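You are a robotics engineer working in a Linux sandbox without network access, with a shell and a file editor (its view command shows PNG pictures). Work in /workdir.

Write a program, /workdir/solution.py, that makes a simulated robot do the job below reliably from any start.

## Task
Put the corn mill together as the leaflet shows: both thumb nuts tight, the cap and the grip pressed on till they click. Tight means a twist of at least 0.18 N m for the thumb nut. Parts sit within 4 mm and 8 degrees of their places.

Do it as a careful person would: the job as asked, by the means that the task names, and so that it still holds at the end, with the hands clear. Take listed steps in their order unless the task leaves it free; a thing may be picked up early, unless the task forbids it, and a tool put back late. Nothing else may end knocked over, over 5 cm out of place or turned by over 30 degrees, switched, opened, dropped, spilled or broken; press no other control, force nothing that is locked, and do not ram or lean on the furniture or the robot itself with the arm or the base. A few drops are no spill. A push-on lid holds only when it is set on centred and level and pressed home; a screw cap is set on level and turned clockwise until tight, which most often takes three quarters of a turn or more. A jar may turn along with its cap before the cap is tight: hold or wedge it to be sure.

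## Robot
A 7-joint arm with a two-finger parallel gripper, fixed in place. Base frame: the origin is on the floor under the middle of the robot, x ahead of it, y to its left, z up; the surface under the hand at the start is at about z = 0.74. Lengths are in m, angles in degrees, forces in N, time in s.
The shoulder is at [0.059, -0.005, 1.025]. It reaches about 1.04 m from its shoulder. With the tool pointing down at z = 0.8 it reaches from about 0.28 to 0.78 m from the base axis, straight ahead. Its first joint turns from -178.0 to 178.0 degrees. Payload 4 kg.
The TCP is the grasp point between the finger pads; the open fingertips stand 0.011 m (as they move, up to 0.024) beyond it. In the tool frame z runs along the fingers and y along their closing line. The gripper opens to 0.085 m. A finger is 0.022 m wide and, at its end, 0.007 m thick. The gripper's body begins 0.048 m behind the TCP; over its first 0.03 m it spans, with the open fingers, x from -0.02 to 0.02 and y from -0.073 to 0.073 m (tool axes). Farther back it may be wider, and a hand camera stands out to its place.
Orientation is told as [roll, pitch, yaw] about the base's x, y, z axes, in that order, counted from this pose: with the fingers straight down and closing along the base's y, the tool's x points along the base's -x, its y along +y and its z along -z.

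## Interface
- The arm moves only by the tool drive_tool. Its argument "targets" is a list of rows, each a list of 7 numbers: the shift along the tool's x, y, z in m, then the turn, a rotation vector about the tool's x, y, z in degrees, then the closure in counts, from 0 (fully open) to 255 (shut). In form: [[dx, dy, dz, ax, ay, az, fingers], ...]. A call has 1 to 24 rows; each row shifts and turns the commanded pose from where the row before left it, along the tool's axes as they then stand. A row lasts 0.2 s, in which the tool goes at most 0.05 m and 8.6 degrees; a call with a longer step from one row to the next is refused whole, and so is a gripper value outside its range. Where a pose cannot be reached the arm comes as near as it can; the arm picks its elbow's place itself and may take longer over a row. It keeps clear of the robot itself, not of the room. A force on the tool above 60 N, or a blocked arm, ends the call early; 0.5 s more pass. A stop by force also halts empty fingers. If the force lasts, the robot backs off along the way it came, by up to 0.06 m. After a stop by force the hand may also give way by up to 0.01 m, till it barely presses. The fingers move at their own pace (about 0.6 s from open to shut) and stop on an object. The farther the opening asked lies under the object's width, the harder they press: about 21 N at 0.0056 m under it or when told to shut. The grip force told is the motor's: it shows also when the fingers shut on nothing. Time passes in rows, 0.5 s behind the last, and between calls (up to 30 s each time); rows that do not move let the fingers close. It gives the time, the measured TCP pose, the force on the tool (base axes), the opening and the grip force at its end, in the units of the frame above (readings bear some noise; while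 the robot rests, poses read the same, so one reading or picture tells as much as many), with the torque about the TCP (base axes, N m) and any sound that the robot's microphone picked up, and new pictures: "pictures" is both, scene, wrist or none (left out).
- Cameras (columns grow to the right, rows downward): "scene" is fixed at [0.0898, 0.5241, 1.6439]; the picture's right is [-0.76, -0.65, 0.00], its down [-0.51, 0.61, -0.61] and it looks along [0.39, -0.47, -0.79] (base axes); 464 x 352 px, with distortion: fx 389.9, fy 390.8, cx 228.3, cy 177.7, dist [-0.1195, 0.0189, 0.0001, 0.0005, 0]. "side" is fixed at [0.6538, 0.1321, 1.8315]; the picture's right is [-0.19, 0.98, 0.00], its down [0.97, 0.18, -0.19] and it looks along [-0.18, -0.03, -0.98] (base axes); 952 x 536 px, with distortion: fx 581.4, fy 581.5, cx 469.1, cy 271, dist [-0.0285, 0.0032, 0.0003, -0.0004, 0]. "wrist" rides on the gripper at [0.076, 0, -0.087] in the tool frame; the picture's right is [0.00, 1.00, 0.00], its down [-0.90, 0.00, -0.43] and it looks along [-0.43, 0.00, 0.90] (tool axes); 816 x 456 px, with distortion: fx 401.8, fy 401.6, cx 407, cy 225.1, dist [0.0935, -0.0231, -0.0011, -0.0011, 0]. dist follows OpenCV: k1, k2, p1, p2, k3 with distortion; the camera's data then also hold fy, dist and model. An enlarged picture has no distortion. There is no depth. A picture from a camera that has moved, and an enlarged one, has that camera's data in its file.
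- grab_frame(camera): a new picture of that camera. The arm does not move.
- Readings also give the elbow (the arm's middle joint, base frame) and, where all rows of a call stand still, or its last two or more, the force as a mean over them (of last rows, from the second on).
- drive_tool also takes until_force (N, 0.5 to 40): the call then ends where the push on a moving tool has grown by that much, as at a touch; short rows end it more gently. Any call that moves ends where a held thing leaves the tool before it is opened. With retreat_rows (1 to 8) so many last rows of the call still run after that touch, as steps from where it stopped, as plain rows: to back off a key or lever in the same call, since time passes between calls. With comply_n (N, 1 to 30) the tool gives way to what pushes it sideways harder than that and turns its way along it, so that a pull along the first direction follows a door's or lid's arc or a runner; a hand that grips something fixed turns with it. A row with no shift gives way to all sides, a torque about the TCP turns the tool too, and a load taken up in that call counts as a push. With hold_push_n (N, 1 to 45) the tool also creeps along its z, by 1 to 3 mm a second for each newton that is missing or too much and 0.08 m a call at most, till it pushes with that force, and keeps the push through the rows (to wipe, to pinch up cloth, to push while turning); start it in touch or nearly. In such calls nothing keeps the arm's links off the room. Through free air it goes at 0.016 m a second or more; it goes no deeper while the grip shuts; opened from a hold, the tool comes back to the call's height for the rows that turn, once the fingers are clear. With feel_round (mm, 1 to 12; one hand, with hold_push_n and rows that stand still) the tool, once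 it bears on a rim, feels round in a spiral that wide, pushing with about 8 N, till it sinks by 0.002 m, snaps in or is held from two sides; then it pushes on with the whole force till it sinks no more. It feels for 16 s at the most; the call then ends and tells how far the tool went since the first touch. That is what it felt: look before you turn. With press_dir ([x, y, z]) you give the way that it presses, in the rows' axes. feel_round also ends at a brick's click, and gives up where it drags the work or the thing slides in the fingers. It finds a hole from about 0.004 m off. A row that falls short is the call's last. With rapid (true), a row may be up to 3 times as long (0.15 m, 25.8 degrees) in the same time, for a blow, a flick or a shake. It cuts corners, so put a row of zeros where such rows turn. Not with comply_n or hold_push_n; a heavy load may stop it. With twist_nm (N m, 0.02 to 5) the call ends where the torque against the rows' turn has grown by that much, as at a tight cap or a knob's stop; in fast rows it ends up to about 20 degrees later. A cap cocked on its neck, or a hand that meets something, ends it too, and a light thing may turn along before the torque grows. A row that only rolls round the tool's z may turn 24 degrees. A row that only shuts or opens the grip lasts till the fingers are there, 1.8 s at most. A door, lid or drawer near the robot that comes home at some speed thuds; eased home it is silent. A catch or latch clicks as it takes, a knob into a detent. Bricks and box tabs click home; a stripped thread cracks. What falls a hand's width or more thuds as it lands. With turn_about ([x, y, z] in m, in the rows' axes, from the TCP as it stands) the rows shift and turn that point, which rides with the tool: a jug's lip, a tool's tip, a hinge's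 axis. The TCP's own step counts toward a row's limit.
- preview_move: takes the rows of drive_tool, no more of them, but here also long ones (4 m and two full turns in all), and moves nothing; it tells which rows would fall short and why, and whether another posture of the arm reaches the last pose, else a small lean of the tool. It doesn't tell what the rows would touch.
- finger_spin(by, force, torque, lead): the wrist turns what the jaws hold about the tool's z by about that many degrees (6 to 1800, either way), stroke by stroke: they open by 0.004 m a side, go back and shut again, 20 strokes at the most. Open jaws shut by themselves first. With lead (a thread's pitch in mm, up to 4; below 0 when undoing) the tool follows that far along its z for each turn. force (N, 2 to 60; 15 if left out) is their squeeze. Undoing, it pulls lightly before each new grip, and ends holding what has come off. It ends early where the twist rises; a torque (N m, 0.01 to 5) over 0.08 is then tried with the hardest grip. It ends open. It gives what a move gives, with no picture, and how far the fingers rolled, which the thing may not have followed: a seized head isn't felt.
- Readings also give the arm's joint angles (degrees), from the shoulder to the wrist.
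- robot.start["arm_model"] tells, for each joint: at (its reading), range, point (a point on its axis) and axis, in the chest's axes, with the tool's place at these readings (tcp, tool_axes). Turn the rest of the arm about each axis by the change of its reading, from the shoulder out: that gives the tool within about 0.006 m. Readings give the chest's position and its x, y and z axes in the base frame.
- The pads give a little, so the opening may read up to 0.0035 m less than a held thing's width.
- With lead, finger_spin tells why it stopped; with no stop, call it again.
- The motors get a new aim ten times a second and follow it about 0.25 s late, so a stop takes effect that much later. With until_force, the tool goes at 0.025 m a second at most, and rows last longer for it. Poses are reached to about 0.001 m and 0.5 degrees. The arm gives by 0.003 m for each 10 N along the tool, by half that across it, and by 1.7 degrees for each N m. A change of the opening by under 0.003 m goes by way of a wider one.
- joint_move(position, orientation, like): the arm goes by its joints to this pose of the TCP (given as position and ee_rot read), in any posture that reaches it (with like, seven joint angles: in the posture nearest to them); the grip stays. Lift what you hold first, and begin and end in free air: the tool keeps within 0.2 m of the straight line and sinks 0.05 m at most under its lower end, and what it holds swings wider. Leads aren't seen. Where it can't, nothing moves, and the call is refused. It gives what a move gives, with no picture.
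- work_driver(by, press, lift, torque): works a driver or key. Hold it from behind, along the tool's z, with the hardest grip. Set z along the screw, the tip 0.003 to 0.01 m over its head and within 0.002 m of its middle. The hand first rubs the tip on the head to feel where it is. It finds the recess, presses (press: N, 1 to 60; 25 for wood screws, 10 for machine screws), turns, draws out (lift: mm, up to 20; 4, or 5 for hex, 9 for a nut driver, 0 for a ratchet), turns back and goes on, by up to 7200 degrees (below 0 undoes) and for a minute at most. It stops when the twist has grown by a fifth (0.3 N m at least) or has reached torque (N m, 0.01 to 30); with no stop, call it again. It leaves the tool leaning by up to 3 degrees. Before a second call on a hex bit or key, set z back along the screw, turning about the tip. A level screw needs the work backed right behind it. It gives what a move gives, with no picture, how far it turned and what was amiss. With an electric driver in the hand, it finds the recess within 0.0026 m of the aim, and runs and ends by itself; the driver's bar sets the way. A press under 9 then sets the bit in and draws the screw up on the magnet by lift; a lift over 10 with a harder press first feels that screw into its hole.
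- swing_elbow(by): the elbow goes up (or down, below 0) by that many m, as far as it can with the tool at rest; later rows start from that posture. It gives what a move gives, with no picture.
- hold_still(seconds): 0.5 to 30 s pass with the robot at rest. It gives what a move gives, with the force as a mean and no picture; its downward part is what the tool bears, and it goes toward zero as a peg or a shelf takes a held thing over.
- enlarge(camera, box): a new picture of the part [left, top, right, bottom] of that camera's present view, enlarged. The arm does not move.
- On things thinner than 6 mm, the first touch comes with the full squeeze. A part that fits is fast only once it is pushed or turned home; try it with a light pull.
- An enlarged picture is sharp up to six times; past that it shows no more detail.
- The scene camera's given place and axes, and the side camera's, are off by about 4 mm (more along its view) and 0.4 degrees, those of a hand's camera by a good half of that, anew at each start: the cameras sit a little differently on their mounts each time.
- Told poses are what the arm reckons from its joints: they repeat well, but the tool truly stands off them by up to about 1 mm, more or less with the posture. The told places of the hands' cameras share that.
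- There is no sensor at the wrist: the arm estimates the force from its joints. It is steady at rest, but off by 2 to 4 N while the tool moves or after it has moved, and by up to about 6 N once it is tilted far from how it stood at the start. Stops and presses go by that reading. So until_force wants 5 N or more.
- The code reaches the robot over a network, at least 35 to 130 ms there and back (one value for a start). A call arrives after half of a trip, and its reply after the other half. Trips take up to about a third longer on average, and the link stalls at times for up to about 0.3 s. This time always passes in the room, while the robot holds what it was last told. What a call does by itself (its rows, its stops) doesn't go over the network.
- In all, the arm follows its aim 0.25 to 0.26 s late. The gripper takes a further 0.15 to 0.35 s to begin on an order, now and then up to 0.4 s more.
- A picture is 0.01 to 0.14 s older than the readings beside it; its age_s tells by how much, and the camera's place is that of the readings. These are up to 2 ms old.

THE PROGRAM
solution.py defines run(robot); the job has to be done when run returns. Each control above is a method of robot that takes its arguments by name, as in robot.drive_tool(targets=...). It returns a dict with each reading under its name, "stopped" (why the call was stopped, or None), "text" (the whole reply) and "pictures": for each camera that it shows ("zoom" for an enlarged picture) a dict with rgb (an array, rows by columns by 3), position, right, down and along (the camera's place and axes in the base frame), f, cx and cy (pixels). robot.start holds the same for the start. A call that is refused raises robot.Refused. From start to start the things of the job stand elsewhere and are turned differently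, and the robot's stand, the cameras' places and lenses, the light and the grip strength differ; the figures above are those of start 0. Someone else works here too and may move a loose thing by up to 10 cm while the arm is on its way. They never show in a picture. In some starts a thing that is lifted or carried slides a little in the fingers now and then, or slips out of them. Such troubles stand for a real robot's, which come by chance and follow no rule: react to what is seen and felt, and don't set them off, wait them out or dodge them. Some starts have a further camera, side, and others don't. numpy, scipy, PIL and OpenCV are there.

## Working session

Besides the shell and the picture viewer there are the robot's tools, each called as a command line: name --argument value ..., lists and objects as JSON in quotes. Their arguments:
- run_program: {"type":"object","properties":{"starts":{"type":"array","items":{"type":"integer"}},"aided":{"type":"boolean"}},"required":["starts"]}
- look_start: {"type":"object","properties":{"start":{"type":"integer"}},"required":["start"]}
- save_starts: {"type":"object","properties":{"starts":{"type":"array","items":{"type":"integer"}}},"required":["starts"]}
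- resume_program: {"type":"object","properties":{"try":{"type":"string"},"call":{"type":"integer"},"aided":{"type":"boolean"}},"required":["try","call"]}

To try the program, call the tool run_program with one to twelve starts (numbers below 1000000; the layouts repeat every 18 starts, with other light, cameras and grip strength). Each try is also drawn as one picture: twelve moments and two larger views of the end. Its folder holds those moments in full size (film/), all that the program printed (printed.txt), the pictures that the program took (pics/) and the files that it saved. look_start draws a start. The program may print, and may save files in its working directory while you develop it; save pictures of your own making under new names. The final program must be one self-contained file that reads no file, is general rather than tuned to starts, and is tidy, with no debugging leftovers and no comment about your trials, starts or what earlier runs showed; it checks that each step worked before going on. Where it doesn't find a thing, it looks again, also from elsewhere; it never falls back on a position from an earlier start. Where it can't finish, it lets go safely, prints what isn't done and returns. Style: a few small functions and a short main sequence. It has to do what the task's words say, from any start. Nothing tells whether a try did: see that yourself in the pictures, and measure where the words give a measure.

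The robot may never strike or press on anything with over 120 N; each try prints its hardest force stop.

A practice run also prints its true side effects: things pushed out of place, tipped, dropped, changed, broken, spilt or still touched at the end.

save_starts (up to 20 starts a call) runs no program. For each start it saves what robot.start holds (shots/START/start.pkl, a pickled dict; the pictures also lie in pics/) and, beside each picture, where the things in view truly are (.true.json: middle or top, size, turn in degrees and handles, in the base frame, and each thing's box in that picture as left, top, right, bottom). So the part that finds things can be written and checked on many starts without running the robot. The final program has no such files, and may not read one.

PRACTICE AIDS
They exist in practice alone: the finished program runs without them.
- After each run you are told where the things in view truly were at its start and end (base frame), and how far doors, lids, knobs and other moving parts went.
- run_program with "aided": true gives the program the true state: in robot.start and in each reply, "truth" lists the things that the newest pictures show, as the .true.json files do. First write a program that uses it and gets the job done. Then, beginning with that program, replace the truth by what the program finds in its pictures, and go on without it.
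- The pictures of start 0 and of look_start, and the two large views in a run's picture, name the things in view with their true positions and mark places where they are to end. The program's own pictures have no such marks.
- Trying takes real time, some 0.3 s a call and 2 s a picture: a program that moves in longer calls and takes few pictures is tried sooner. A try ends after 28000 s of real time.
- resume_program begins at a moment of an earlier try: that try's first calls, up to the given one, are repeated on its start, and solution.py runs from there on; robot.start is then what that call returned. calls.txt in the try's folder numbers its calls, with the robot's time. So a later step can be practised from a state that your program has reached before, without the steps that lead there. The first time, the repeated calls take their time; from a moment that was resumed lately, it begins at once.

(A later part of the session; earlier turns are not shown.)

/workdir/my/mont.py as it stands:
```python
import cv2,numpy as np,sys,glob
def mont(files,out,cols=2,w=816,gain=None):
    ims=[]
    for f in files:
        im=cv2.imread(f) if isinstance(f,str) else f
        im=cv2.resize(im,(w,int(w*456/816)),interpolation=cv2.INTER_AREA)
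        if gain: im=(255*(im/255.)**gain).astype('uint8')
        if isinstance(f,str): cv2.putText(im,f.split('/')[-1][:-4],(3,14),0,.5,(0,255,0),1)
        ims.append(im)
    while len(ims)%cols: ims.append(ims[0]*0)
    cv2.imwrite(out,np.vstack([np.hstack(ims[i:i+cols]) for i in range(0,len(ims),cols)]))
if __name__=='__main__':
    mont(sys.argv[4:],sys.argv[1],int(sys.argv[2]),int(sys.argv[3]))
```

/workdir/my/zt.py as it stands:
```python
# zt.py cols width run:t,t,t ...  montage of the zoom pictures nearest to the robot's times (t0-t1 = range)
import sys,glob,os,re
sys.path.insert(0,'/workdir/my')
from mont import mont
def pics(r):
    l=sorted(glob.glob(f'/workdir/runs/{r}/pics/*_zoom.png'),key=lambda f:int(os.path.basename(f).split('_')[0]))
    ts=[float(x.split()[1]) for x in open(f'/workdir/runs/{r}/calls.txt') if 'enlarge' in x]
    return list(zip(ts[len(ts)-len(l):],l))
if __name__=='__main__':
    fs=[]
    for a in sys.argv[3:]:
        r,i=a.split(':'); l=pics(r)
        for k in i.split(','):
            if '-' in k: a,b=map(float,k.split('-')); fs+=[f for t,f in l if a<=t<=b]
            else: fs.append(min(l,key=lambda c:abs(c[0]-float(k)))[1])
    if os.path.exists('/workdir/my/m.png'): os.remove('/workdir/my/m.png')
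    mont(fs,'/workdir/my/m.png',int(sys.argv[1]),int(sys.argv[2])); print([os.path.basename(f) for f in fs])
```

run_program --starts '[73,74,76,77,78,79,82,83,85,86,87,89]'

```text
start 73: the program ran to its end; ended at 1137 s after 497 calls; force stops 0; side effects: none; picture: runs/019_start73/film.png
truly, at the start (base frame, m): mill body middle [0.661, 0.137, 0.825], turned -32.0 degrees; meal drawer middle [0.68, 0.327, 0.772], turned -122.0 degrees; burr ring middle [0.504, 0.427, 0.765], turned 61.0 degrees; burr spindle middle [0.584, 0.472, 0.815], turned -176.0 degrees; copper hopper middle [0.737, 0.5, 0.778], turned 67.0 degrees; bridge bar middle [0.52, -0.226, 0.757], turned 7.0 degrees; mill crank middle [0.748, -0.196, 0.766], turned -34.0 degrees; thumb nut middle [0.451, 0.283, 0.747], turned 104.0 degrees; thumb nut middle [0.486, 0.184, 0.747], turned 19.0 degrees; spindle cap middle [0.758, -0.11, 0.749], turned 115.0 degrees; crank grip middle [0.493, 0.009, 0.773], turned 178.0 degrees; crank board middle [0.615, -0.11, 0.746], turned -90.0 degrees
truly, at the end (base frame, m): mill body middle [0.625, 0.129, 0.825], turned -37.0 degrees; meal drawer middle [0.61, 0.109, 0.774], turned -37.0 degrees; burr ring middle [0.626, 0.13, 0.835], turned -65.0 degrees; burr spindle middle [0.626, 0.129, 0.885], turned -126.0 degrees; copper hopper middle [0.626, 0.13, 0.858], turned 6.0 degrees; bridge bar middle [0.625, 0.129, 0.897], turned -36.0 degrees; mill crank middle [0.665, 0.101, 0.934], turned -37.0 degrees; thumb nut middle [0.571, 0.169, 0.909], turned -110.0 degrees; thumb nut middle [0.68, 0.088, 0.909], turned -154.0 degrees; spindle cap middle [0.626, 0.129, 0.948], turned 63.0 degrees; crank grip middle [0.704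, 0.072, 0.947], turned -143.0 degrees; mill leaflet middle [0.89, 0.12, 0.873], turned -89.0 degrees
The mill is put together.

start 74: the program ran to its end; ended at 1203 s after 571 calls; force stops 0; side effects: none; picture: runs/019_start74/film.png
truly, at the start (base frame, m): mill body middle [0.67, 0.01, 0.825], turned 81.0 degrees; meal drawer middle [0.581, 0.375, 0.772], turned 24.0 degrees; burr ring middle [0.448, 0.066, 0.753], turned -70.0 degrees; burr spindle middle [0.677, 0.226, 0.815], turned 116.0 degrees; copper hopper middle [0.708, 0.431, 0.774], turned 50.0 degrees; bridge bar middle [0.629, -0.136, 0.754], turned -170.0 degrees; mill crank middle [0.495, -0.092, 0.755], turned -61.0 degrees; thumb nut middle [0.46, -0.235, 0.747], turned 107.0 degrees; thumb nut middle [0.518, -0.212, 0.759], turned -122.0 degrees; spindle cap middle [0.637, -0.326, 0.761], turned 138.0 degrees; crank grip middle [0.651, -0.379, 0.773], turned -54.0 degrees; crank board middle [0.626, -0.27, 0.746], turned -88.0 degrees
truly, at the end (base frame, m): mill body middle [0.576, 0.006, 0.825], turned 83.0 degrees; meal drawer middle [0.601, 0.003, 0.774], turned 83.0 degrees; burr ring middle [0.576, 0.006, 0.835], turned 29.0 degrees; burr spindle middle [0.577, 0.006, 0.885], turned 84.0 degrees; copper hopper middle [0.576, 0.007, 0.858], turned -131.0 degrees; bridge bar middle [0.576, 0.006, 0.897], turned -97.0 degrees; mill crank middle [0.581, 0.054, 0.934], turned 85.0 degrees; thumb nut middle [0.568, -0.061, 0.909], turned -38.0 degrees; thumb nut middle [0.585, 0.074, 0.909], turned 109.0 degrees; spindle cap middle [0.577, 0.006, 0.948], turned 42.0 degrees; crank grip middle [0.585, 0.102, 0.947], turned 49.0 degrees; mill leaflet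 middle [0.885, -0.01, 0.873], turned -90.0 degrees
[317] TROUBLE the fingers met something on their way to the ring
The mill is put together.

start 76: the program ran to its end; ended at 1106 s after 520 calls; force stops 0; side effects: none; picture: runs/019_start76/film.png
truly, at the start (base frame, m): mill body middle [0.657, 0.06, 0.825], turned -80.0 degrees; meal drawer middle [0.741, 0.354, 0.768], turned -91.0 degrees; burr ring middle [0.535, 0.456, 0.765], turned -48.0 degrees; burr spindle middle [0.73, 0.42, 0.803], turned -17.0 degrees; copper hopper middle [0.44, 0.24, 0.774], turned 160.0 degrees; bridge bar middle [0.349, -0.11, 0.745], turned 90.0 degrees; mill crank middle [0.618, -0.146, 0.767], turned -77.0 degrees; thumb nut middle [0.488, 0.003, 0.747], turned -113.0 degrees; thumb nut middle [0.69, -0.229, 0.759], turned -27.0 degrees; spindle cap middle [0.46, -0.072, 0.749], turned -78.0 degrees; crank grip middle [0.525, -0.052, 0.761], turned 75.0 degrees; hopper board middle [0.582, 0.331, 0.746], turned -91.0 degrees
truly, at the end (base frame, m): mill body middle [0.657, 0.06, 0.825], turned -80.0 degrees; meal drawer middle [0.633, 0.055, 0.774], turned -80.0 degrees; burr ring middle [0.657, 0.06, 0.835], turned 145.0 degrees; burr spindle middle [0.658, 0.06, 0.885], turned -80.0 degrees; copper hopper middle [0.658, 0.061, 0.858], turned -110.0 degrees; bridge bar middle [0.658, 0.06, 0.897], turned -80.0 degrees; mill crank middle [0.665, 0.013, 0.934], turned -80.0 degrees; thumb nut middle [0.645, 0.127, 0.909], turned -120.0 degrees; thumb nut middle [0.669, -0.007, 0.909], turned -77.0 degrees; spindle cap middle [0.658, 0.06, 0.948], turned -68.0 degrees; crank grip middle [0.673, -0.035, 0.947], turned 124.0 degrees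; mill leaflet middle [0.887, 0.021, 0.873], turned -89.0 degrees
[256] TROUBLE the arm was stopped: stopped in row 9: the held thing left the tool; the commanded
The mill is put together.

start 77: the program ran to its end; ended at 1034 s after 464 calls; force stops 0; side effects: none; picture: runs/019_start77/film.png
truly, at the start (base frame, m): mill body middle [0.68, 0.088, 0.825], turned -95.0 degrees; meal drawer middle [0.679, 0.31, 0.772], turned -141.0 degrees; burr ring middle [0.474, 0.092, 0.753], turned -135.0 degrees; burr spindle middle [0.511, 0.423, 0.815], turned 89.0 degrees; copper hopper middle [0.439, 0.342, 0.772], turned 168.0 degrees; bridge bar middle [0.793, -0.155, 0.752], turned -2.0 degrees; mill crank middle [0.647, -0.144, 0.767], turned -75.0 degrees; thumb nut middle [0.519, -0.326, 0.747], turned 128.0 degrees; thumb nut middle [0.519, -0.238, 0.759], turned 168.0 degrees; spindle cap middle [0.652, -0.248, 0.761], turned -3.0 degrees; crank grip middle [0.454, -0.056, 0.761], turned -177.0 degrees; crank board middle [0.615, -0.16, 0.746], turned -90.0 degrees; checked napkin middle [0.69, -0.403, 0.758], its own corners [[0.743, -0.369, 0.741], [0.776, -0.425, 0.763], [0.692, -0.465, 0.741], [0.596, -0.306, 0.741]], 24% lying open
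truly, at the end (base frame, m): mill body middle [0.68, 0.088, 0.825], turned -95.0 degrees; meal drawer middle [0.655, 0.09, 0.774], turned -95.0 degrees; burr ring middle [0.68, 0.089, 0.835], turned 56.0 degrees; burr spindle middle [0.68, 0.088, 0.885], turned -95.0 degrees; copper hopper middle [0.678, 0.088, 0.858], turned -35.0 degrees; bridge bar middle [0.681, 0.088, 0.897], turned -96.0 degrees; mill crank middle [0.676, 0.04, 0.934], turned -95.0 degrees; thumb nut middle [0.673, 0.02, 0.909], turned 156.0 degrees; thumb nut middle [0.686, 0.156, 0.909], turned 15.0 degrees; spindle cap middle [0.68, 0.088, 0.948], turned 61.0 degrees; crank grip middle [0.672, -0.008, 0.947], turned -131.0 degrees; mill leaflet middle [0.883, 0.114, 0.873], turned -93.0 degrees; crank board middle [0.615, -0.16, 0.746], turned -90.0 degrees
The mill is put together.

start 78: the program ran to its end; ended at 1151 s after 549 calls; force stops 0; side effects: none; picture: runs/019_start78/film.png
truly, at the start (base frame, m): mill body middle [0.643, 0.055, 0.825], turned 17.0 degrees; meal drawer middle [0.643, 0.236, 0.772], turned -87.0 degrees; burr ring middle [0.554, 0.352, 0.765], turned -81.0 degrees; burr spindle middle [0.458, 0.204, 0.803], turned 61.0 degrees; copper hopper middle [0.74, 0.428, 0.773], turned -5.0 degrees; bridge bar middle [0.662, -0.289, 0.757], turned 155.0 degrees; mill crank middle [0.467, -0.294, 0.762], turned -64.0 degrees; thumb nut middle [0.75, -0.093, 0.752], turned -93.0 degrees; thumb nut middle [0.468, -0.099, 0.747], turned -109.0 degrees; spindle cap middle [0.569, -0.207, 0.761], turned 151.0 degrees; crank grip middle [0.603, -0.152, 0.773], turned -135.0 degrees; hopper board middle [0.604, 0.314, 0.746], turned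 -87.0 degrees; crank board middle [0.615, -0.21, 0.746], turned -90.0 degrees
truly, at the end (base frame, m): mill body middle [0.612, 0.053, 0.825], turned 16.0 degrees; meal drawer middle [0.618, 0.028, 0.774], turned 16.0 degrees; burr ring middle [0.613, 0.053, 0.835], turned -115.0 degrees; burr spindle middle [0.612, 0.052, 0.885], turned 15.0 degrees; copper hopper middle [0.613, 0.054, 0.858], turned -95.0 degrees; bridge bar middle [0.612, 0.053, 0.897], turned -163.0 degrees; mill crank middle [0.658, 0.066, 0.934], turned 16.0 degrees; thumb nut middle [0.677, 0.072, 0.909], turned -146.0 degrees; thumb nut middle [0.547, 0.033, 0.909], turned -105.0 degrees; spindle cap middle [0.612, 0.052, 0.948], turned 155.0 degrees; crank grip middle [0.705, 0.079, 0.947], turned -157.0 degrees; mill leaflet middle [0.89, 0.026, 0.873], turned -93.0 degrees; hopper board middle [0.604, 0.314, 0.746], turned -87.0 degrees
[281] TROUBLE the fingers did not shut on the ring as they should
[413] TROUBLE the hopper has slid in the fingers
The mill is put together.

start 79: the program ran to its end; ended at 1155 s after 548 calls; force stops 0; side effects: none; picture: runs/019_start79/film.png
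truly, at the start (base frame, m): mill body middle [0.655, -0.194, 0.825], turned -91.0 degrees; meal drawer middle [0.462, -0.042, 0.769], turned 83.0 degrees; burr ring middle [0.553, 0.117, 0.765], turned 166.0 degrees; burr spindle middle [0.483, -0.143, 0.803], turned 140.0 degrees; copper hopper middle [0.674, 0.164, 0.778], turned -22.0 degrees; bridge bar middle [0.416, -0.504, 0.745], turned 120.0 degrees; mill crank middle [0.475, -0.275, 0.761], turned 116.0 degrees; thumb nut middle [0.535, -0.559, 0.759], turned 117.0 degrees; thumb nut middle [0.64, -0.348, 0.759], turned 62.0 degrees; spindle cap middle [0.524, -0.364, 0.761], turned -20.0 degrees; crank grip middle [0.602, -0.523, 0.773], turned 37.0 degrees; hopper board middle [0.604, 0.068, 0.746], turned -89.0 degrees
truly, at the end (base frame, m): mill body middle [0.655, -0.194, 0.825], turned -91.0 degrees; meal drawer middle [0.63, -0.194, 0.774], turned -91.0 degrees; burr ring middle [0.655, -0.195, 0.835], turned 2.0 degrees; burr spindle middle [0.655, -0.195, 0.885], turned -1.0 degrees; copper hopper middle [0.654, -0.195, 0.858], turned -77.0 degrees; bridge bar middle [0.655, -0.195, 0.897], turned 88.0 degrees; mill crank middle [0.655, -0.243, 0.934], turned -91.0 degrees; thumb nut middle [0.657, -0.126, 0.909], turned 22.0 degrees; thumb nut middle [0.654, -0.262, 0.909], turned -44.0 degrees; spindle cap middle [0.655, -0.195, 0.948], turned 83.0 degrees; crank grip middle [0.654, -0.292, 0.947], turned -21.0 degrees; mill leaflet middle [0.885, -0.209, 0.873], turned -91.0 degrees; crank board middle [0.629, -0.439, 0.746], turned -91.0 degrees
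The mill is put together.

start 82: the program ran to its end; ended at 739 s after 329 calls; force stops 0; side effects: none; picture: runs/019_start82/film.png
truly, at the start (base frame, m): mill body middle [0.443, -0.083, 0.825], turned 173.0 degrees; meal drawer middle [0.712, 0.025, 0.768], turned 25.0 degrees; burr ring middle [0.451, 0.15, 0.753], turned -94.0 degrees; burr spindle middle [0.527, 0.225, 0.815], turned -54.0 degrees; copper hopper middle [0.705, 0.28, 0.778], turned 20.0 degrees; bridge bar middle [0.616, -0.371, 0.757], turned 54.0 degrees; mill crank middle [0.609, -0.075, 0.755], turned -82.0 degrees; thumb nut middle [0.747, -0.375, 0.75], turned -23.0 degrees; thumb nut middle [0.753, -0.301, 0.75], turned -96.0 degrees; spindle cap middle [0.537, -0.468, 0.761], turned -111.0 degrees; crank grip middle [0.451, -0.44, 0.754], turned 89.0 degrees; crank board middle [0.613, -0.364, 0.746], turned -95.0 degrees
truly, at the end (base frame, m): mill body middle [0.443, -0.083, 0.825], turned 173.0 degrees; meal drawer middle [0.447, -0.059, 0.774], turned 173.0 degrees; burr ring middle [0.444, -0.083, 0.835], turned -21.0 degrees; burr spindle middle [0.445, -0.083, 0.885], turned 26.0 degrees; copper hopper middle [0.444, -0.083, 0.858], turned 120.0 degrees; bridge bar middle [0.444, -0.083, 0.897], turned -7.0 degrees; mill crank middle [0.609, -0.075, 0.755], turned -82.0 degrees; thumb nut middle [0.443, -0.229, 0.747], turned 103.0 degrees; thumb nut middle [0.753, -0.301, 0.75], turned -96.0 degrees; spindle cap middle [0.537, -0.468, 0.761], turned -111.0 degrees; crank grip middle [0.451, -0.44, 0.754], turned 89.0 degrees
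[483] TROUBLE the nut has slid in the fingers
[489] TROUBLE in recovery: the arm was stopped: stopped in row 17: the held thing left the tool;
[520] TROUBLE no way to take hold of the nut
[549] TROUBLE no way to take hold of the nut
[578] TROUBLE no way to take hold of the nut
[607] TROUBLE no way to take hold of the nut
[638] TROUBLE no way to take hold of the nut
[669] TROUBLE no way to take hold of the nut
[702] TROUBLE no way to take hold of the nut
Not done: nut, nut, crank, cap, grip

start 83: the program ran to its end; ended at 1095 s after 514 calls; force stops 0; side effects: none; picture: runs/019_start83/film.png
truly, at the start (base frame, m): mill body middle [0.614, 0.021, 0.825], turned -88.0 degrees; meal drawer middle [0.605, 0.255, 0.772], turned -76.0 degrees; burr ring middle [0.557, 0.378, 0.765], turned -138.0 degrees; burr spindle middle [0.471, 0.1, 0.803], turned 180.0 degrees; copper hopper middle [0.747, 0.371, 0.778], turned -42.0 degrees; bridge bar middle [0.402, -0.215, 0.745], turned -153.0 degrees; mill crank middle [0.439, -0.011, 0.755], turned 67.0 degrees; thumb nut middle [0.662, -0.318, 0.759], turned -86.0 degrees; thumb nut middle [0.651, -0.143, 0.759], turned 73.0 degrees; spindle cap middle [0.76, -0.077, 0.749], turned -165.0 degrees; crank grip middle [0.56, -0.117, 0.773], turned -25.0 degrees; crank board middle [0.615, -0.21, 0.746], turned -90.0 degrees
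truly, at the end (base frame, m): mill body middle [0.614, 0.021, 0.825], turned -88.0 degrees; meal drawer middle [0.589, 0.02, 0.774], turned -88.0 degrees; burr ring middle [0.615, 0.021, 0.835], turned 35.0 degrees; burr spindle middle [0.615, 0.021, 0.885], turned 3.0 degrees; copper hopper middle [0.616, 0.021, 0.858], turned -141.0 degrees; bridge bar middle [0.614, 0.02, 0.897], turned -87.0 degrees; mill crank middle [0.616, -0.027, 0.934], turned -88.0 degrees; thumb nut middle [0.617, -0.047, 0.909], turned -71.0 degrees; thumb nut middle [0.612, 0.089, 0.909], turned 83.0 degrees; spindle cap middle [0.615, 0.021, 0.948], turned -133.0 degrees; crank grip middle [0.618, -0.076, 0.947], turned 9.0 degrees; mill leaflet middle [0.885, 0.04, 0.873], turned -90.0 degrees; crank board middle [0.615, -0.21, 0.746], turned -90.0 degrees
[143] TROUBLE the arm was stopped: stopped in row 8: the held thing left the tool; the commanded
The mill is put together.

start 85: the program ran to its end; ended at 1098 s after 538 calls; force stops 0; side effects: none; picture: runs/019_start85/film.png
truly, at the start (base frame, m): mill body middle [0.649, 0.111, 0.825], turned 100.0 degrees; meal drawer middle [0.613, 0.276, 0.772], turned -93.0 degrees; burr ring middle [0.412, 0.233, 0.753], turned -143.0 degrees; burr spindle middle [0.465, 0.372, 0.815], turned -171.0 degrees; copper hopper middle [0.635, 0.491, 0.776], turned -143.0 degrees; bridge bar middle [0.705, -0.16, 0.757], turned -90.0 degrees; mill crank middle [0.451, 0.06, 0.755], turned 106.0 degrees; thumb nut middle [0.6, -0.025, 0.75], turned -124.0 degrees; thumb nut middle [0.438, -0.113, 0.747], turned 117.0 degrees; spindle cap middle [0.76, -0.213, 0.749], turned 172.0 degrees; crank grip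 middle [0.641, -0.214, 0.773], turned -17.0 degrees; crank board middle [0.615, -0.16, 0.746], turned -90.0 degrees; checked napkin middle [0.69, -0.402, 0.758], its own corners [[0.743, -0.369, 0.741], [0.776, -0.425, 0.763], [0.693, -0.465, 0.741], [0.596, -0.306, 0.741]], 24% lying open
truly, at the end (base frame, m): mill body middle [0.566, 0.095, 0.825], turned 103.0 degrees; meal drawer middle [0.591, 0.101, 0.774], turned 103.0 degrees; burr ring middle [0.567, 0.095, 0.835], turned 95.0 degrees; burr spindle middle [0.567, 0.095, 0.885], turned -166.0 degrees; copper hopper middle [0.567, 0.095, 0.858], turned 108.0 degrees; bridge bar middle [0.567, 0.096, 0.897], turned 103.0 degrees; mill crank middle [0.457, -0.268, 0.755], turned 90.0 degrees; thumb nut middle [0.6, -0.025, 0.75], turned -124.0 degrees; thumb nut middle [0.582, 0.029, 0.909], turned 159.0 degrees; spindle cap middle [0.76, -0.213, 0.749], turned 172.0 degrees; crank grip middle [0.641, -0.214, 0.773], turned -17.0 degrees; crank board middle [0.615, -0.16, 0.746], turned -90.0 degrees; mill leaflet middle [0.868, 0.067, 0.873], turned -87.0 degrees
[145] TROUBLE the arm was stopped: stopped in row 2: the held thing left the tool; the commanded
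[735] TROUBLE the fingers met something on their way to the nut
[789] TROUBLE the fingers met something on their way to the nut
[838] TROUBLE the fingers met something on their way to the nut
[887] TROUBLE the fingers met something on their way to the nut
[934] TROUBLE the fingers met something on their way to the nut
[985] TROUBLE the fingers met something on their way to the nut
[1035] TROUBLE the fingers met something on their way to the nut
[1090] TROUBLE the fingers met something on their way to the nut
Not done: nut, crank, cap, grip

start 86: the program ran to its end; ended at 970 s after 538 calls; force stops 0; side effects: none; picture: runs/019_start86/film.png
truly, at the start (base frame, m): mill body middle [0.692, 0.024, 0.825], turned -88.0 degrees; meal drawer middle [0.743, 0.237, 0.772], turned 128.0 degrees; burr ring middle [0.48, 0.237, 0.753], turned -48.0 degrees; burr spindle middle [0.545, 0.143, 0.803], turned 170.0 degrees; copper hopper middle [0.771, 0.408, 0.772], turned 138.0 degrees; bridge bar middle [0.73, -0.205, 0.757], turned -137.0 degrees; mill crank middle [0.536, -0.076, 0.755], turned 13.0 degrees; thumb nut middle [0.522, -0.003, 0.747], turned 84.0 degrees; thumb nut middle [0.623, -0.287, 0.759], turned 39.0 degrees; spindle cap middle [0.502, -0.192, 0.749], turned -4.0 degrees; crank grip middle [0.701, -0.1, 0.773], turned 80.0 degrees; crank board middle [0.665, -0.21, 0.746], turned -90.0 degrees; checked napkin middle [0.74, -0.452, 0.758], its own corners [[0.793, -0.419, 0.741], [0.826, -0.475, 0.763], [0.743, -0.515, 0.741], [0.646, -0.356, 0.741]], 24% lying open
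truly, at the end (base frame, m): mill body middle [0.692, 0.024, 0.825], turned -88.0 degrees; meal drawer middle [0.667, 0.023, 0.774], turned -88.0 degrees; burr ring middle [0.691, 0.023, 0.835], turned -133.0 degrees; burr spindle middle [0.545, 0.143, 0.803], turned 170.0 degrees; copper hopper middle [0.771, 0.408, 0.772], turned 138.0 degrees; bridge bar middle [0.73, -0.205, 0.757], turned -137.0 degrees; mill crank middle [0.536, -0.076, 0.755], turned 13.0 degrees; thumb nut middle [0.507, -0.302, 0.747], turned 42.0 degrees; thumb nut middle [0.623, -0.287, 0.759], turned 39.0 degrees; spindle cap middle [0.502, -0.192, 0.749], turned -4.0 degrees; crank grip middle [0.701, -0.1, 0.773], turned 80.0 degrees
[198] TROUBLE the drawer has slid in the fingers
[206] TROUBLE in recovery: the arm was stopped: stopped in row 10: the held thing left the tool;
[321] TROUBLE the arm was stopped: stopped in row 2: the held thing left the tool; the commanded
[403] TROUBLE not found: ring, ring
[484] TROUBLE not found: ring, ring
[570] TROUBLE not found: ring, ring
[663] TROUBLE not found: ring, ring
[759] TROUBLE not found: ring, ring
[861] TROUBLE not found: ring, ring
[949] TROUBLE not found: ring, ring
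Not done: ring, spindle, hopper, bar, nut, nut, crank, cap, grip

start 87: the program ran to its end; ended at 1246 s after 588 calls; force stops 0; side effects: none; picture: runs/019_start87/film.png
truly, at the start (base frame, m): mill body middle [0.577, -0.435, 0.825], turned -113.0 degrees; meal drawer middle [0.654, -0.09, 0.772], turned -141.0 degrees; burr ring middle [0.567, -0.145, 0.76], turned -1.0 degrees; burr spindle middle [0.433, -0.297, 0.803], turned 43.0 degrees; copper hopper middle [0.846, -0.17, 0.778], turned 110.0 degrees; bridge bar middle [0.405, -0.739, 0.754], turned 180.0 degrees; mill crank middle [0.299, -0.502, 0.767], turned 124.0 degrees; thumb nut middle [0.287, -0.414, 0.747], turned 61.0 degrees; thumb nut middle [0.372, -0.474, 0.759], turned 77.0 degrees; spindle cap middle [0.155, -0.539, 0.751], turned 46.0 degrees; crank grip middle [0.213, -0.511, 0.761], turned 35.0 degrees; crank board middle [0.356, -0.589, 0.746], turned -136.0 degrees
truly, at the end (base frame, m): mill body middle [0.53, -0.395, 0.825], turned -114.0 degrees; meal drawer middle [0.507, -0.384, 0.774], turned -113.0 degrees; burr ring middle [0.53, -0.393, 0.835], turned 101.0 degrees; burr spindle middle [0.531, -0.394, 0.885], turned -113.0 degrees; copper hopper middle [0.53, -0.392, 0.858], turned 61.0 degrees; bridge bar middle [0.53, -0.395, 0.897], turned -114.0 degrees; mill crank middle [0.512, -0.438, 0.934], turned -113.0 degrees; thumb nut middle [0.557, -0.332, 0.909], turned 82.0 degrees; thumb nut middle [0.503, -0.457, 0.909], turned -124.0 degrees; spindle cap middle [0.531, -0.394, 0.948], turned 15.0 degrees; crank grip middle [0.493, -0.483, 0.947], turned -155.0 degrees; mill leaflet middle [0.724, -0.597, 0.873], turned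 -135.0 degrees; crank board middle [0.356, -0.589, 0.746], turned -136.0 degrees
[236] TROUBLE the arm was stopped: stopped in row 8: the held thing left the tool; the commanded
The mill is put together.

start 89: the program ran to its end; ended at 1264 s after 629 calls; force stops 0; side effects: none; picture: runs/019_start89/film.png
truly, at the start (base frame, m): mill body middle [0.646, 0.075, 0.825], turned -87.0 degrees; meal drawer middle [0.623, 0.271, 0.772], turned 166.0 degrees; burr ring middle [0.439, 0.366, 0.753], turned -178.0 degrees; burr spindle middle [0.536, 0.455, 0.815], turned -48.0 degrees; copper hopper middle [0.721, 0.429, 0.778], turned 20.0 degrees; bridge bar middle [0.678, -0.18, 0.757], turned -93.0 degrees; mill crank middle [0.569, -0.168, 0.767], turned -160.0 degrees; thumb nut middle [0.451, 0.022, 0.747], turned 59.0 degrees; thumb nut middle [0.646, -0.048, 0.759], turned 127.0 degrees; spindle cap middle [0.557, -0.267, 0.761], turned -69.0 degrees; crank grip middle [0.5, 0.088, 0.761], turned -149.0 degrees
truly, at the end (base frame, m): mill body middle [0.646, 0.075, 0.825], turned -87.0 degrees; meal drawer middle [0.621, 0.074, 0.774], turned -87.0 degrees; burr ring middle [0.646, 0.075, 0.835], turned -3.0 degrees; burr spindle middle [0.646, 0.075, 0.885], turned 93.0 degrees; copper hopper middle [0.646, 0.074, 0.858], turned 126.0 degrees; bridge bar middle [0.645, 0.075, 0.897], turned -88.0 degrees; mill crank middle [0.647, 0.027, 0.934], turned -88.0 degrees; thumb nut middle [0.649, 0.007, 0.909], turned 93.0 degrees; thumb nut middle [0.643, 0.143, 0.909], turned -110.0 degrees; spindle cap middle [0.646, 0.075, 0.948], turned 10.0 degrees; crank grip middle [0.648, -0.022, 0.947], turned -131.0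 degrees; mill leaflet middle [0.89, 0.071, 0.873], turned -88.0 degrees; crank board middle [0.615, -0.16, 0.746], turned -90.0 degrees
[1062] TROUBLE the crank does not go down into its place
The mill is put together.
```

```bash
cd /workdir
awk '/== nut/,/== zzz/' runs/019_start82/log.txt | cut -c1-130 | head -24; echo; awk '/== nut/,/== zzz/' runs/019_start85/log.txt | cut -c1-130 | head -30; echo; awk '/room: tow 0 blocking \[\]/,/== zzz/' runs/019_start86/log.txt | cut -c1-130 | head -30
```

```text
[428] == nut cpu 51 q [-2.7, 15.1, 12.4, 101.2, -3.6, 64.0, 8.9]
[436] pick nut cost 5.1 lean -45 seen 0.81/0.79 [-0.2  0.3  0. ]
[449]  hold 0.59 0.76 w 27.3 [2.3 0.1 0.7] [ 0.  -0.7 -0. ]
[456]  down [-0.2 -0.3  0.6]
[460]  put 0.79 [-1.7 -2.7 -0.1]
[464] pick nut cost 0.4 lean 0 seen 0.83/0.79 [1.8 1.2 0.1]
[483]  hold 0.63 0.63 w 26.8 [2.6 0.  1.2] [-0. -1.  0.]
[483] TROUBLE the nut has slid in the fingers
[489] TROUBLE in recovery: the arm was stopped: stopped in row 17: the held thing left the tool; the commanded pose is now the mea
[520] inspect nut: nut 0.63 at [ 0.443 -0.23   0.755] tilt 180
[520] TROUBLE no way to take hold of the nut
[549] TROUBLE no way to take hold of the nut
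[578] TROUBLE no way to take hold of the nut
[607] TROUBLE no way to take hold of the nut
[638] TROUBLE no way to take hold of the nut
[669] TROUBLE no way to take hold of the nut
[702] TROUBLE no way to take hold of the nut

[486] == nut cpu 73 q [-0.9, 32.7, -21.0, 75.8, 12.4, 73.6, 82.9]
[490] pick nut cost 0.5 lean 0 seen 0.91/0.84 [ 0.1  0.1 -0. ]
[504]  hold 0.91 0.91 w 28.1 [0.1 0.  0.1] [ 0.   0.6 -0. ]
[504]  base 0.67 [-0.2  0.3  0. ]
[512]  down [-0.  -0.5  6.1]
[535]  spin 360.0 
[596]  spin 720.0 
[660]  spin 720.0 
[701]  spin 365.0 the twist at the wrist rose to the torque asked for
[715]  spin 29.0 the twist at the wrist rose to the torque asked for
[718]  confirm 0.80 [ 0.4 -0.1  0.1] 0.0
[718] == nut cpu 74 q [-14.6, 35.2, -32.1, 72.6, 18.0, 77.3, -20.4]
[733] pick nut cost 3.2 lean -35 seen 0.87/0.79 [-0.3  0.5 -0. ]
[735] TROUBLE the fingers met something on their way to the nut
[770] inspect nut: nut 0.82 at [ 0.6   -0.028  0.744] tilt 32
[787] pick nut cost 3.3 lean -35 seen 0.87/0.82 [-0.2  0.1  0. ]
[789] TROUBLE the fingers met something on their way to the nut
[820] inspect nut: nut 0.82 at [ 0.6   -0.028  0.744] tilt 32
[836] pick nut cost 3.3 lean -35 seen 0.87/0.82 [-0.3 -0.1 -0. ]
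[838] TROUBLE the fingers met something on their way to the nut
[870] inspect nut: nut 0.82 at [ 0.6   -0.028  0.744] tilt 32
[886] pick nut cost 3.3 lean -35 seen 0.88/0.82 [ 0.3 -0.1  0. ]
[887] TROUBLE the fingers met something on their way to the nut
[919] inspect nut: nut 0.83 at [ 0.6   -0.028  0.744] tilt 32
[932] pick nut cost 3.3 lean -35 seen 0.88/0.83 [-0.  -0.1  0. ]
[934] TROUBLE the fingers met something on their way to the nut
[967] inspect nut: nut 0.82 at [ 0.6   -0.028  0.744] tilt 32
[983] pick nut cost 3.3 lean -35 seen 0.86/0.82 [-0.3 -0.   0. ]
[985] TROUBLE the fingers met something on their way to the nut
[1018] inspect nut: nut 0.82 at [ 0.6   -0.028  0.744] tilt 32

[164] room: tow 0 blocking []
[178] pick drawer cost 2.4 lean 12 seen 0.61/0.57 [ 0.7  0.4 -0.3]
[198]  hold 0.43 0.65 w 55.9 [0.2 1.3 1.7] [ 4.9 -5.2 -0.7]
[198] TROUBLE the drawer has slid in the fingers
[206] TROUBLE in recovery: the arm was stopped: stopped in row 10: the held thing left the tool; the commanded pose is now the mea
[239] inspect drawer: drawer 0.62 at [0.549 0.033 0.739] tilt 1
[239] room: tow 0 blocking []
[252] pick drawer cost 0.2 lean 0 seen 0.65/0.62 [ 0.4 -0.7  0.3]
[264]  hold 0.64 0.64 w 55.9 [-0.6  0.1  0.2] [-0.1 -0.1  0.1]
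[276]  in [-0.2 -0.7 -0.7]
[291]  pushed -0.1
[294] == ring cpu 65 q [-8.6, 39.7, -17.9, 84.3, 13.3, 58.1, -10.2]
[302] pick ring cost 0.9 lean 0 seen 0.83/0.74 [ 0.2 -0.3 -0. ]
[316]  hold 0.32 0.79 w 54.1 [0.4 0.1 8.6] [-0.1 -0.4 -0. ]
[316]  base 0.79 [ 0.2 -0.8  0.3]
[321] TROUBLE the arm was stopped: stopped in row 2: the held thing left the tool; the commanded pose is now the measured one
[352] inspect ring: ring 0.15 at [ 0.555 -0.112  0.783] tilt 109
[403] TROUBLE not found: ring, ring
[484] TROUBLE not found: ring, ring
[570] TROUBLE not found: ring, ring
[663] TROUBLE not found: ring, ring
[759] TROUBLE not found: ring, ring
[806] inspect ring: ring 0.18 at [ 0.555 -0.128  0.784] tilt 108
[861] TROUBLE not found: ring, ring
[949] TROUBLE not found: ring, ring
```

```bash
cd /workdir && python3 my/zt.py 3 500 019_start82:470-492,518 019_start85:728-736,780,786 019_start86:305-322
```

```text
['320_zoom.png', '343_zoom.png', '393_zoom.png', '421_zoom.png', '421_zoom.png', '207_zoom.png']
```

View /workdir/my/m.png

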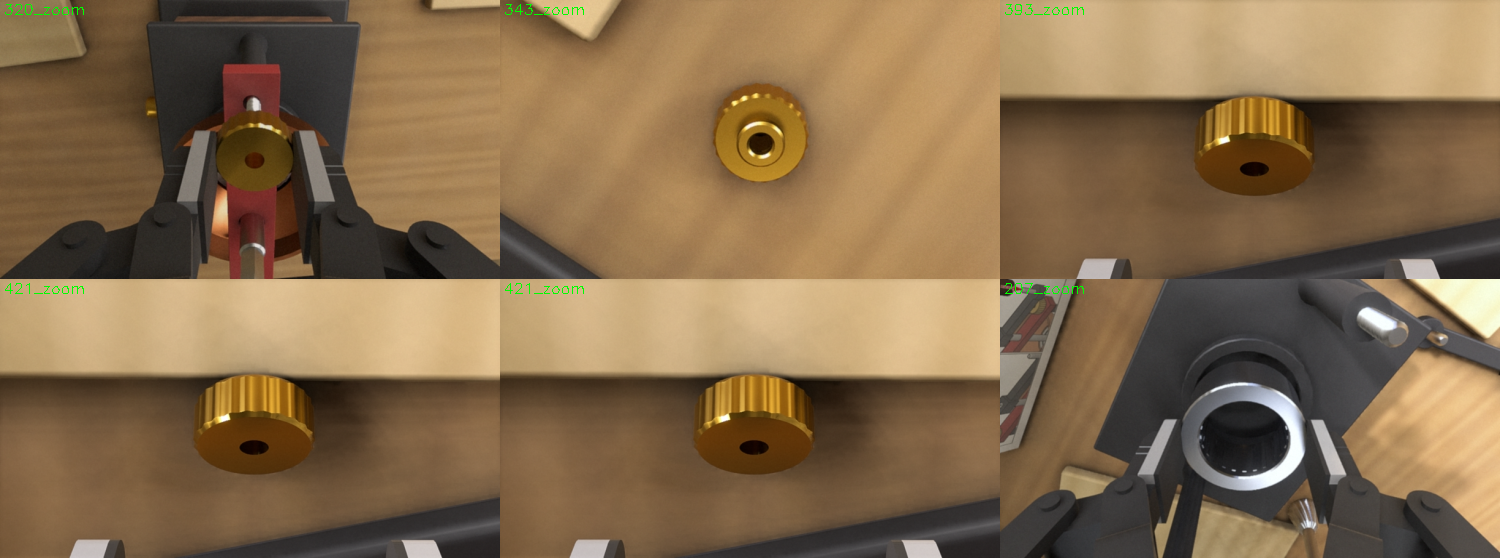

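```bash
cd /workdir && wc -l src/*.py && ls my | head -100
```

```text
   11 src/00_head.py
  240 src/10_geom.py
  160 src/20_parts.py
  153 src/30_fit.py
  125 src/35_search.py
  165 src/40_arm.py
  178 src/50_bench.py
  255 src/55_look.py
  225 src/60_handle.py
  337 src/70_steps.py
   49 src/80_main.py
 1898 total
__pycache__
base.py
build.sh
c1.py
c2.py
cache_18.pkl
cache_19.pkl
cache_20.pkl
cache_21.pkl
cache_22.pkl
cache_23.pkl
cache_24.pkl
cache_25.pkl
cache_26.pkl
cache_27.pkl
cache_28.pkl
cache_29.pkl
cache_30.pkl
cache_31.pkl
cache_32.pkl
cache_33.pkl
cache_34.pkl
cache_35.pkl
callof.py
col.pkl
d1.py
d2.py
d3.py
d4.py
d5.py
d6.py
d7.py
d8.py
d9.py
data.py
dev.py
devtail.py
dry.py
dryall.sh
ed.py
exact_18.pkl
exact_19.pkl
exact_20.pkl
exact_21.pkl
exact_22.pkl
exact_23.pkl
exact_24.pkl
exact_25.pkl
exact_26.pkl
exact_27.pkl
exact_28.pkl
exact_29.pkl
exact_30.pkl
exact_31.pkl
exact_32.pkl
exact_33.pkl
exact_34.pkl
exact_35.pkl
exp1.py
exp2.py
exp3.py
exp4.py
exp5.py
exp6.py
exp7.py
expbase.py
leaf.png
m.png
mont.py
mount9.pkl
nap_18.pkl
nap_19.pkl
nap_20.pkl
nap_21.pkl
nap_22.pkl
nap_23.pkl
nap_24.pkl
nap_25.pkl
nap_26.pkl
nap_27.pkl
nap_28.pkl
nap_29.pkl
nap_30.pkl
nap_31.pkl
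nap_32.pkl
nap_33.pkl
nap_34.pkl
nap_35.pkl
o1.txt
o2.txt
offl.py
params.py
plot.py
resume.py
seed.py
side_0.png
side_1.png
side_2.png
sol_015.py
sol_019.py
```

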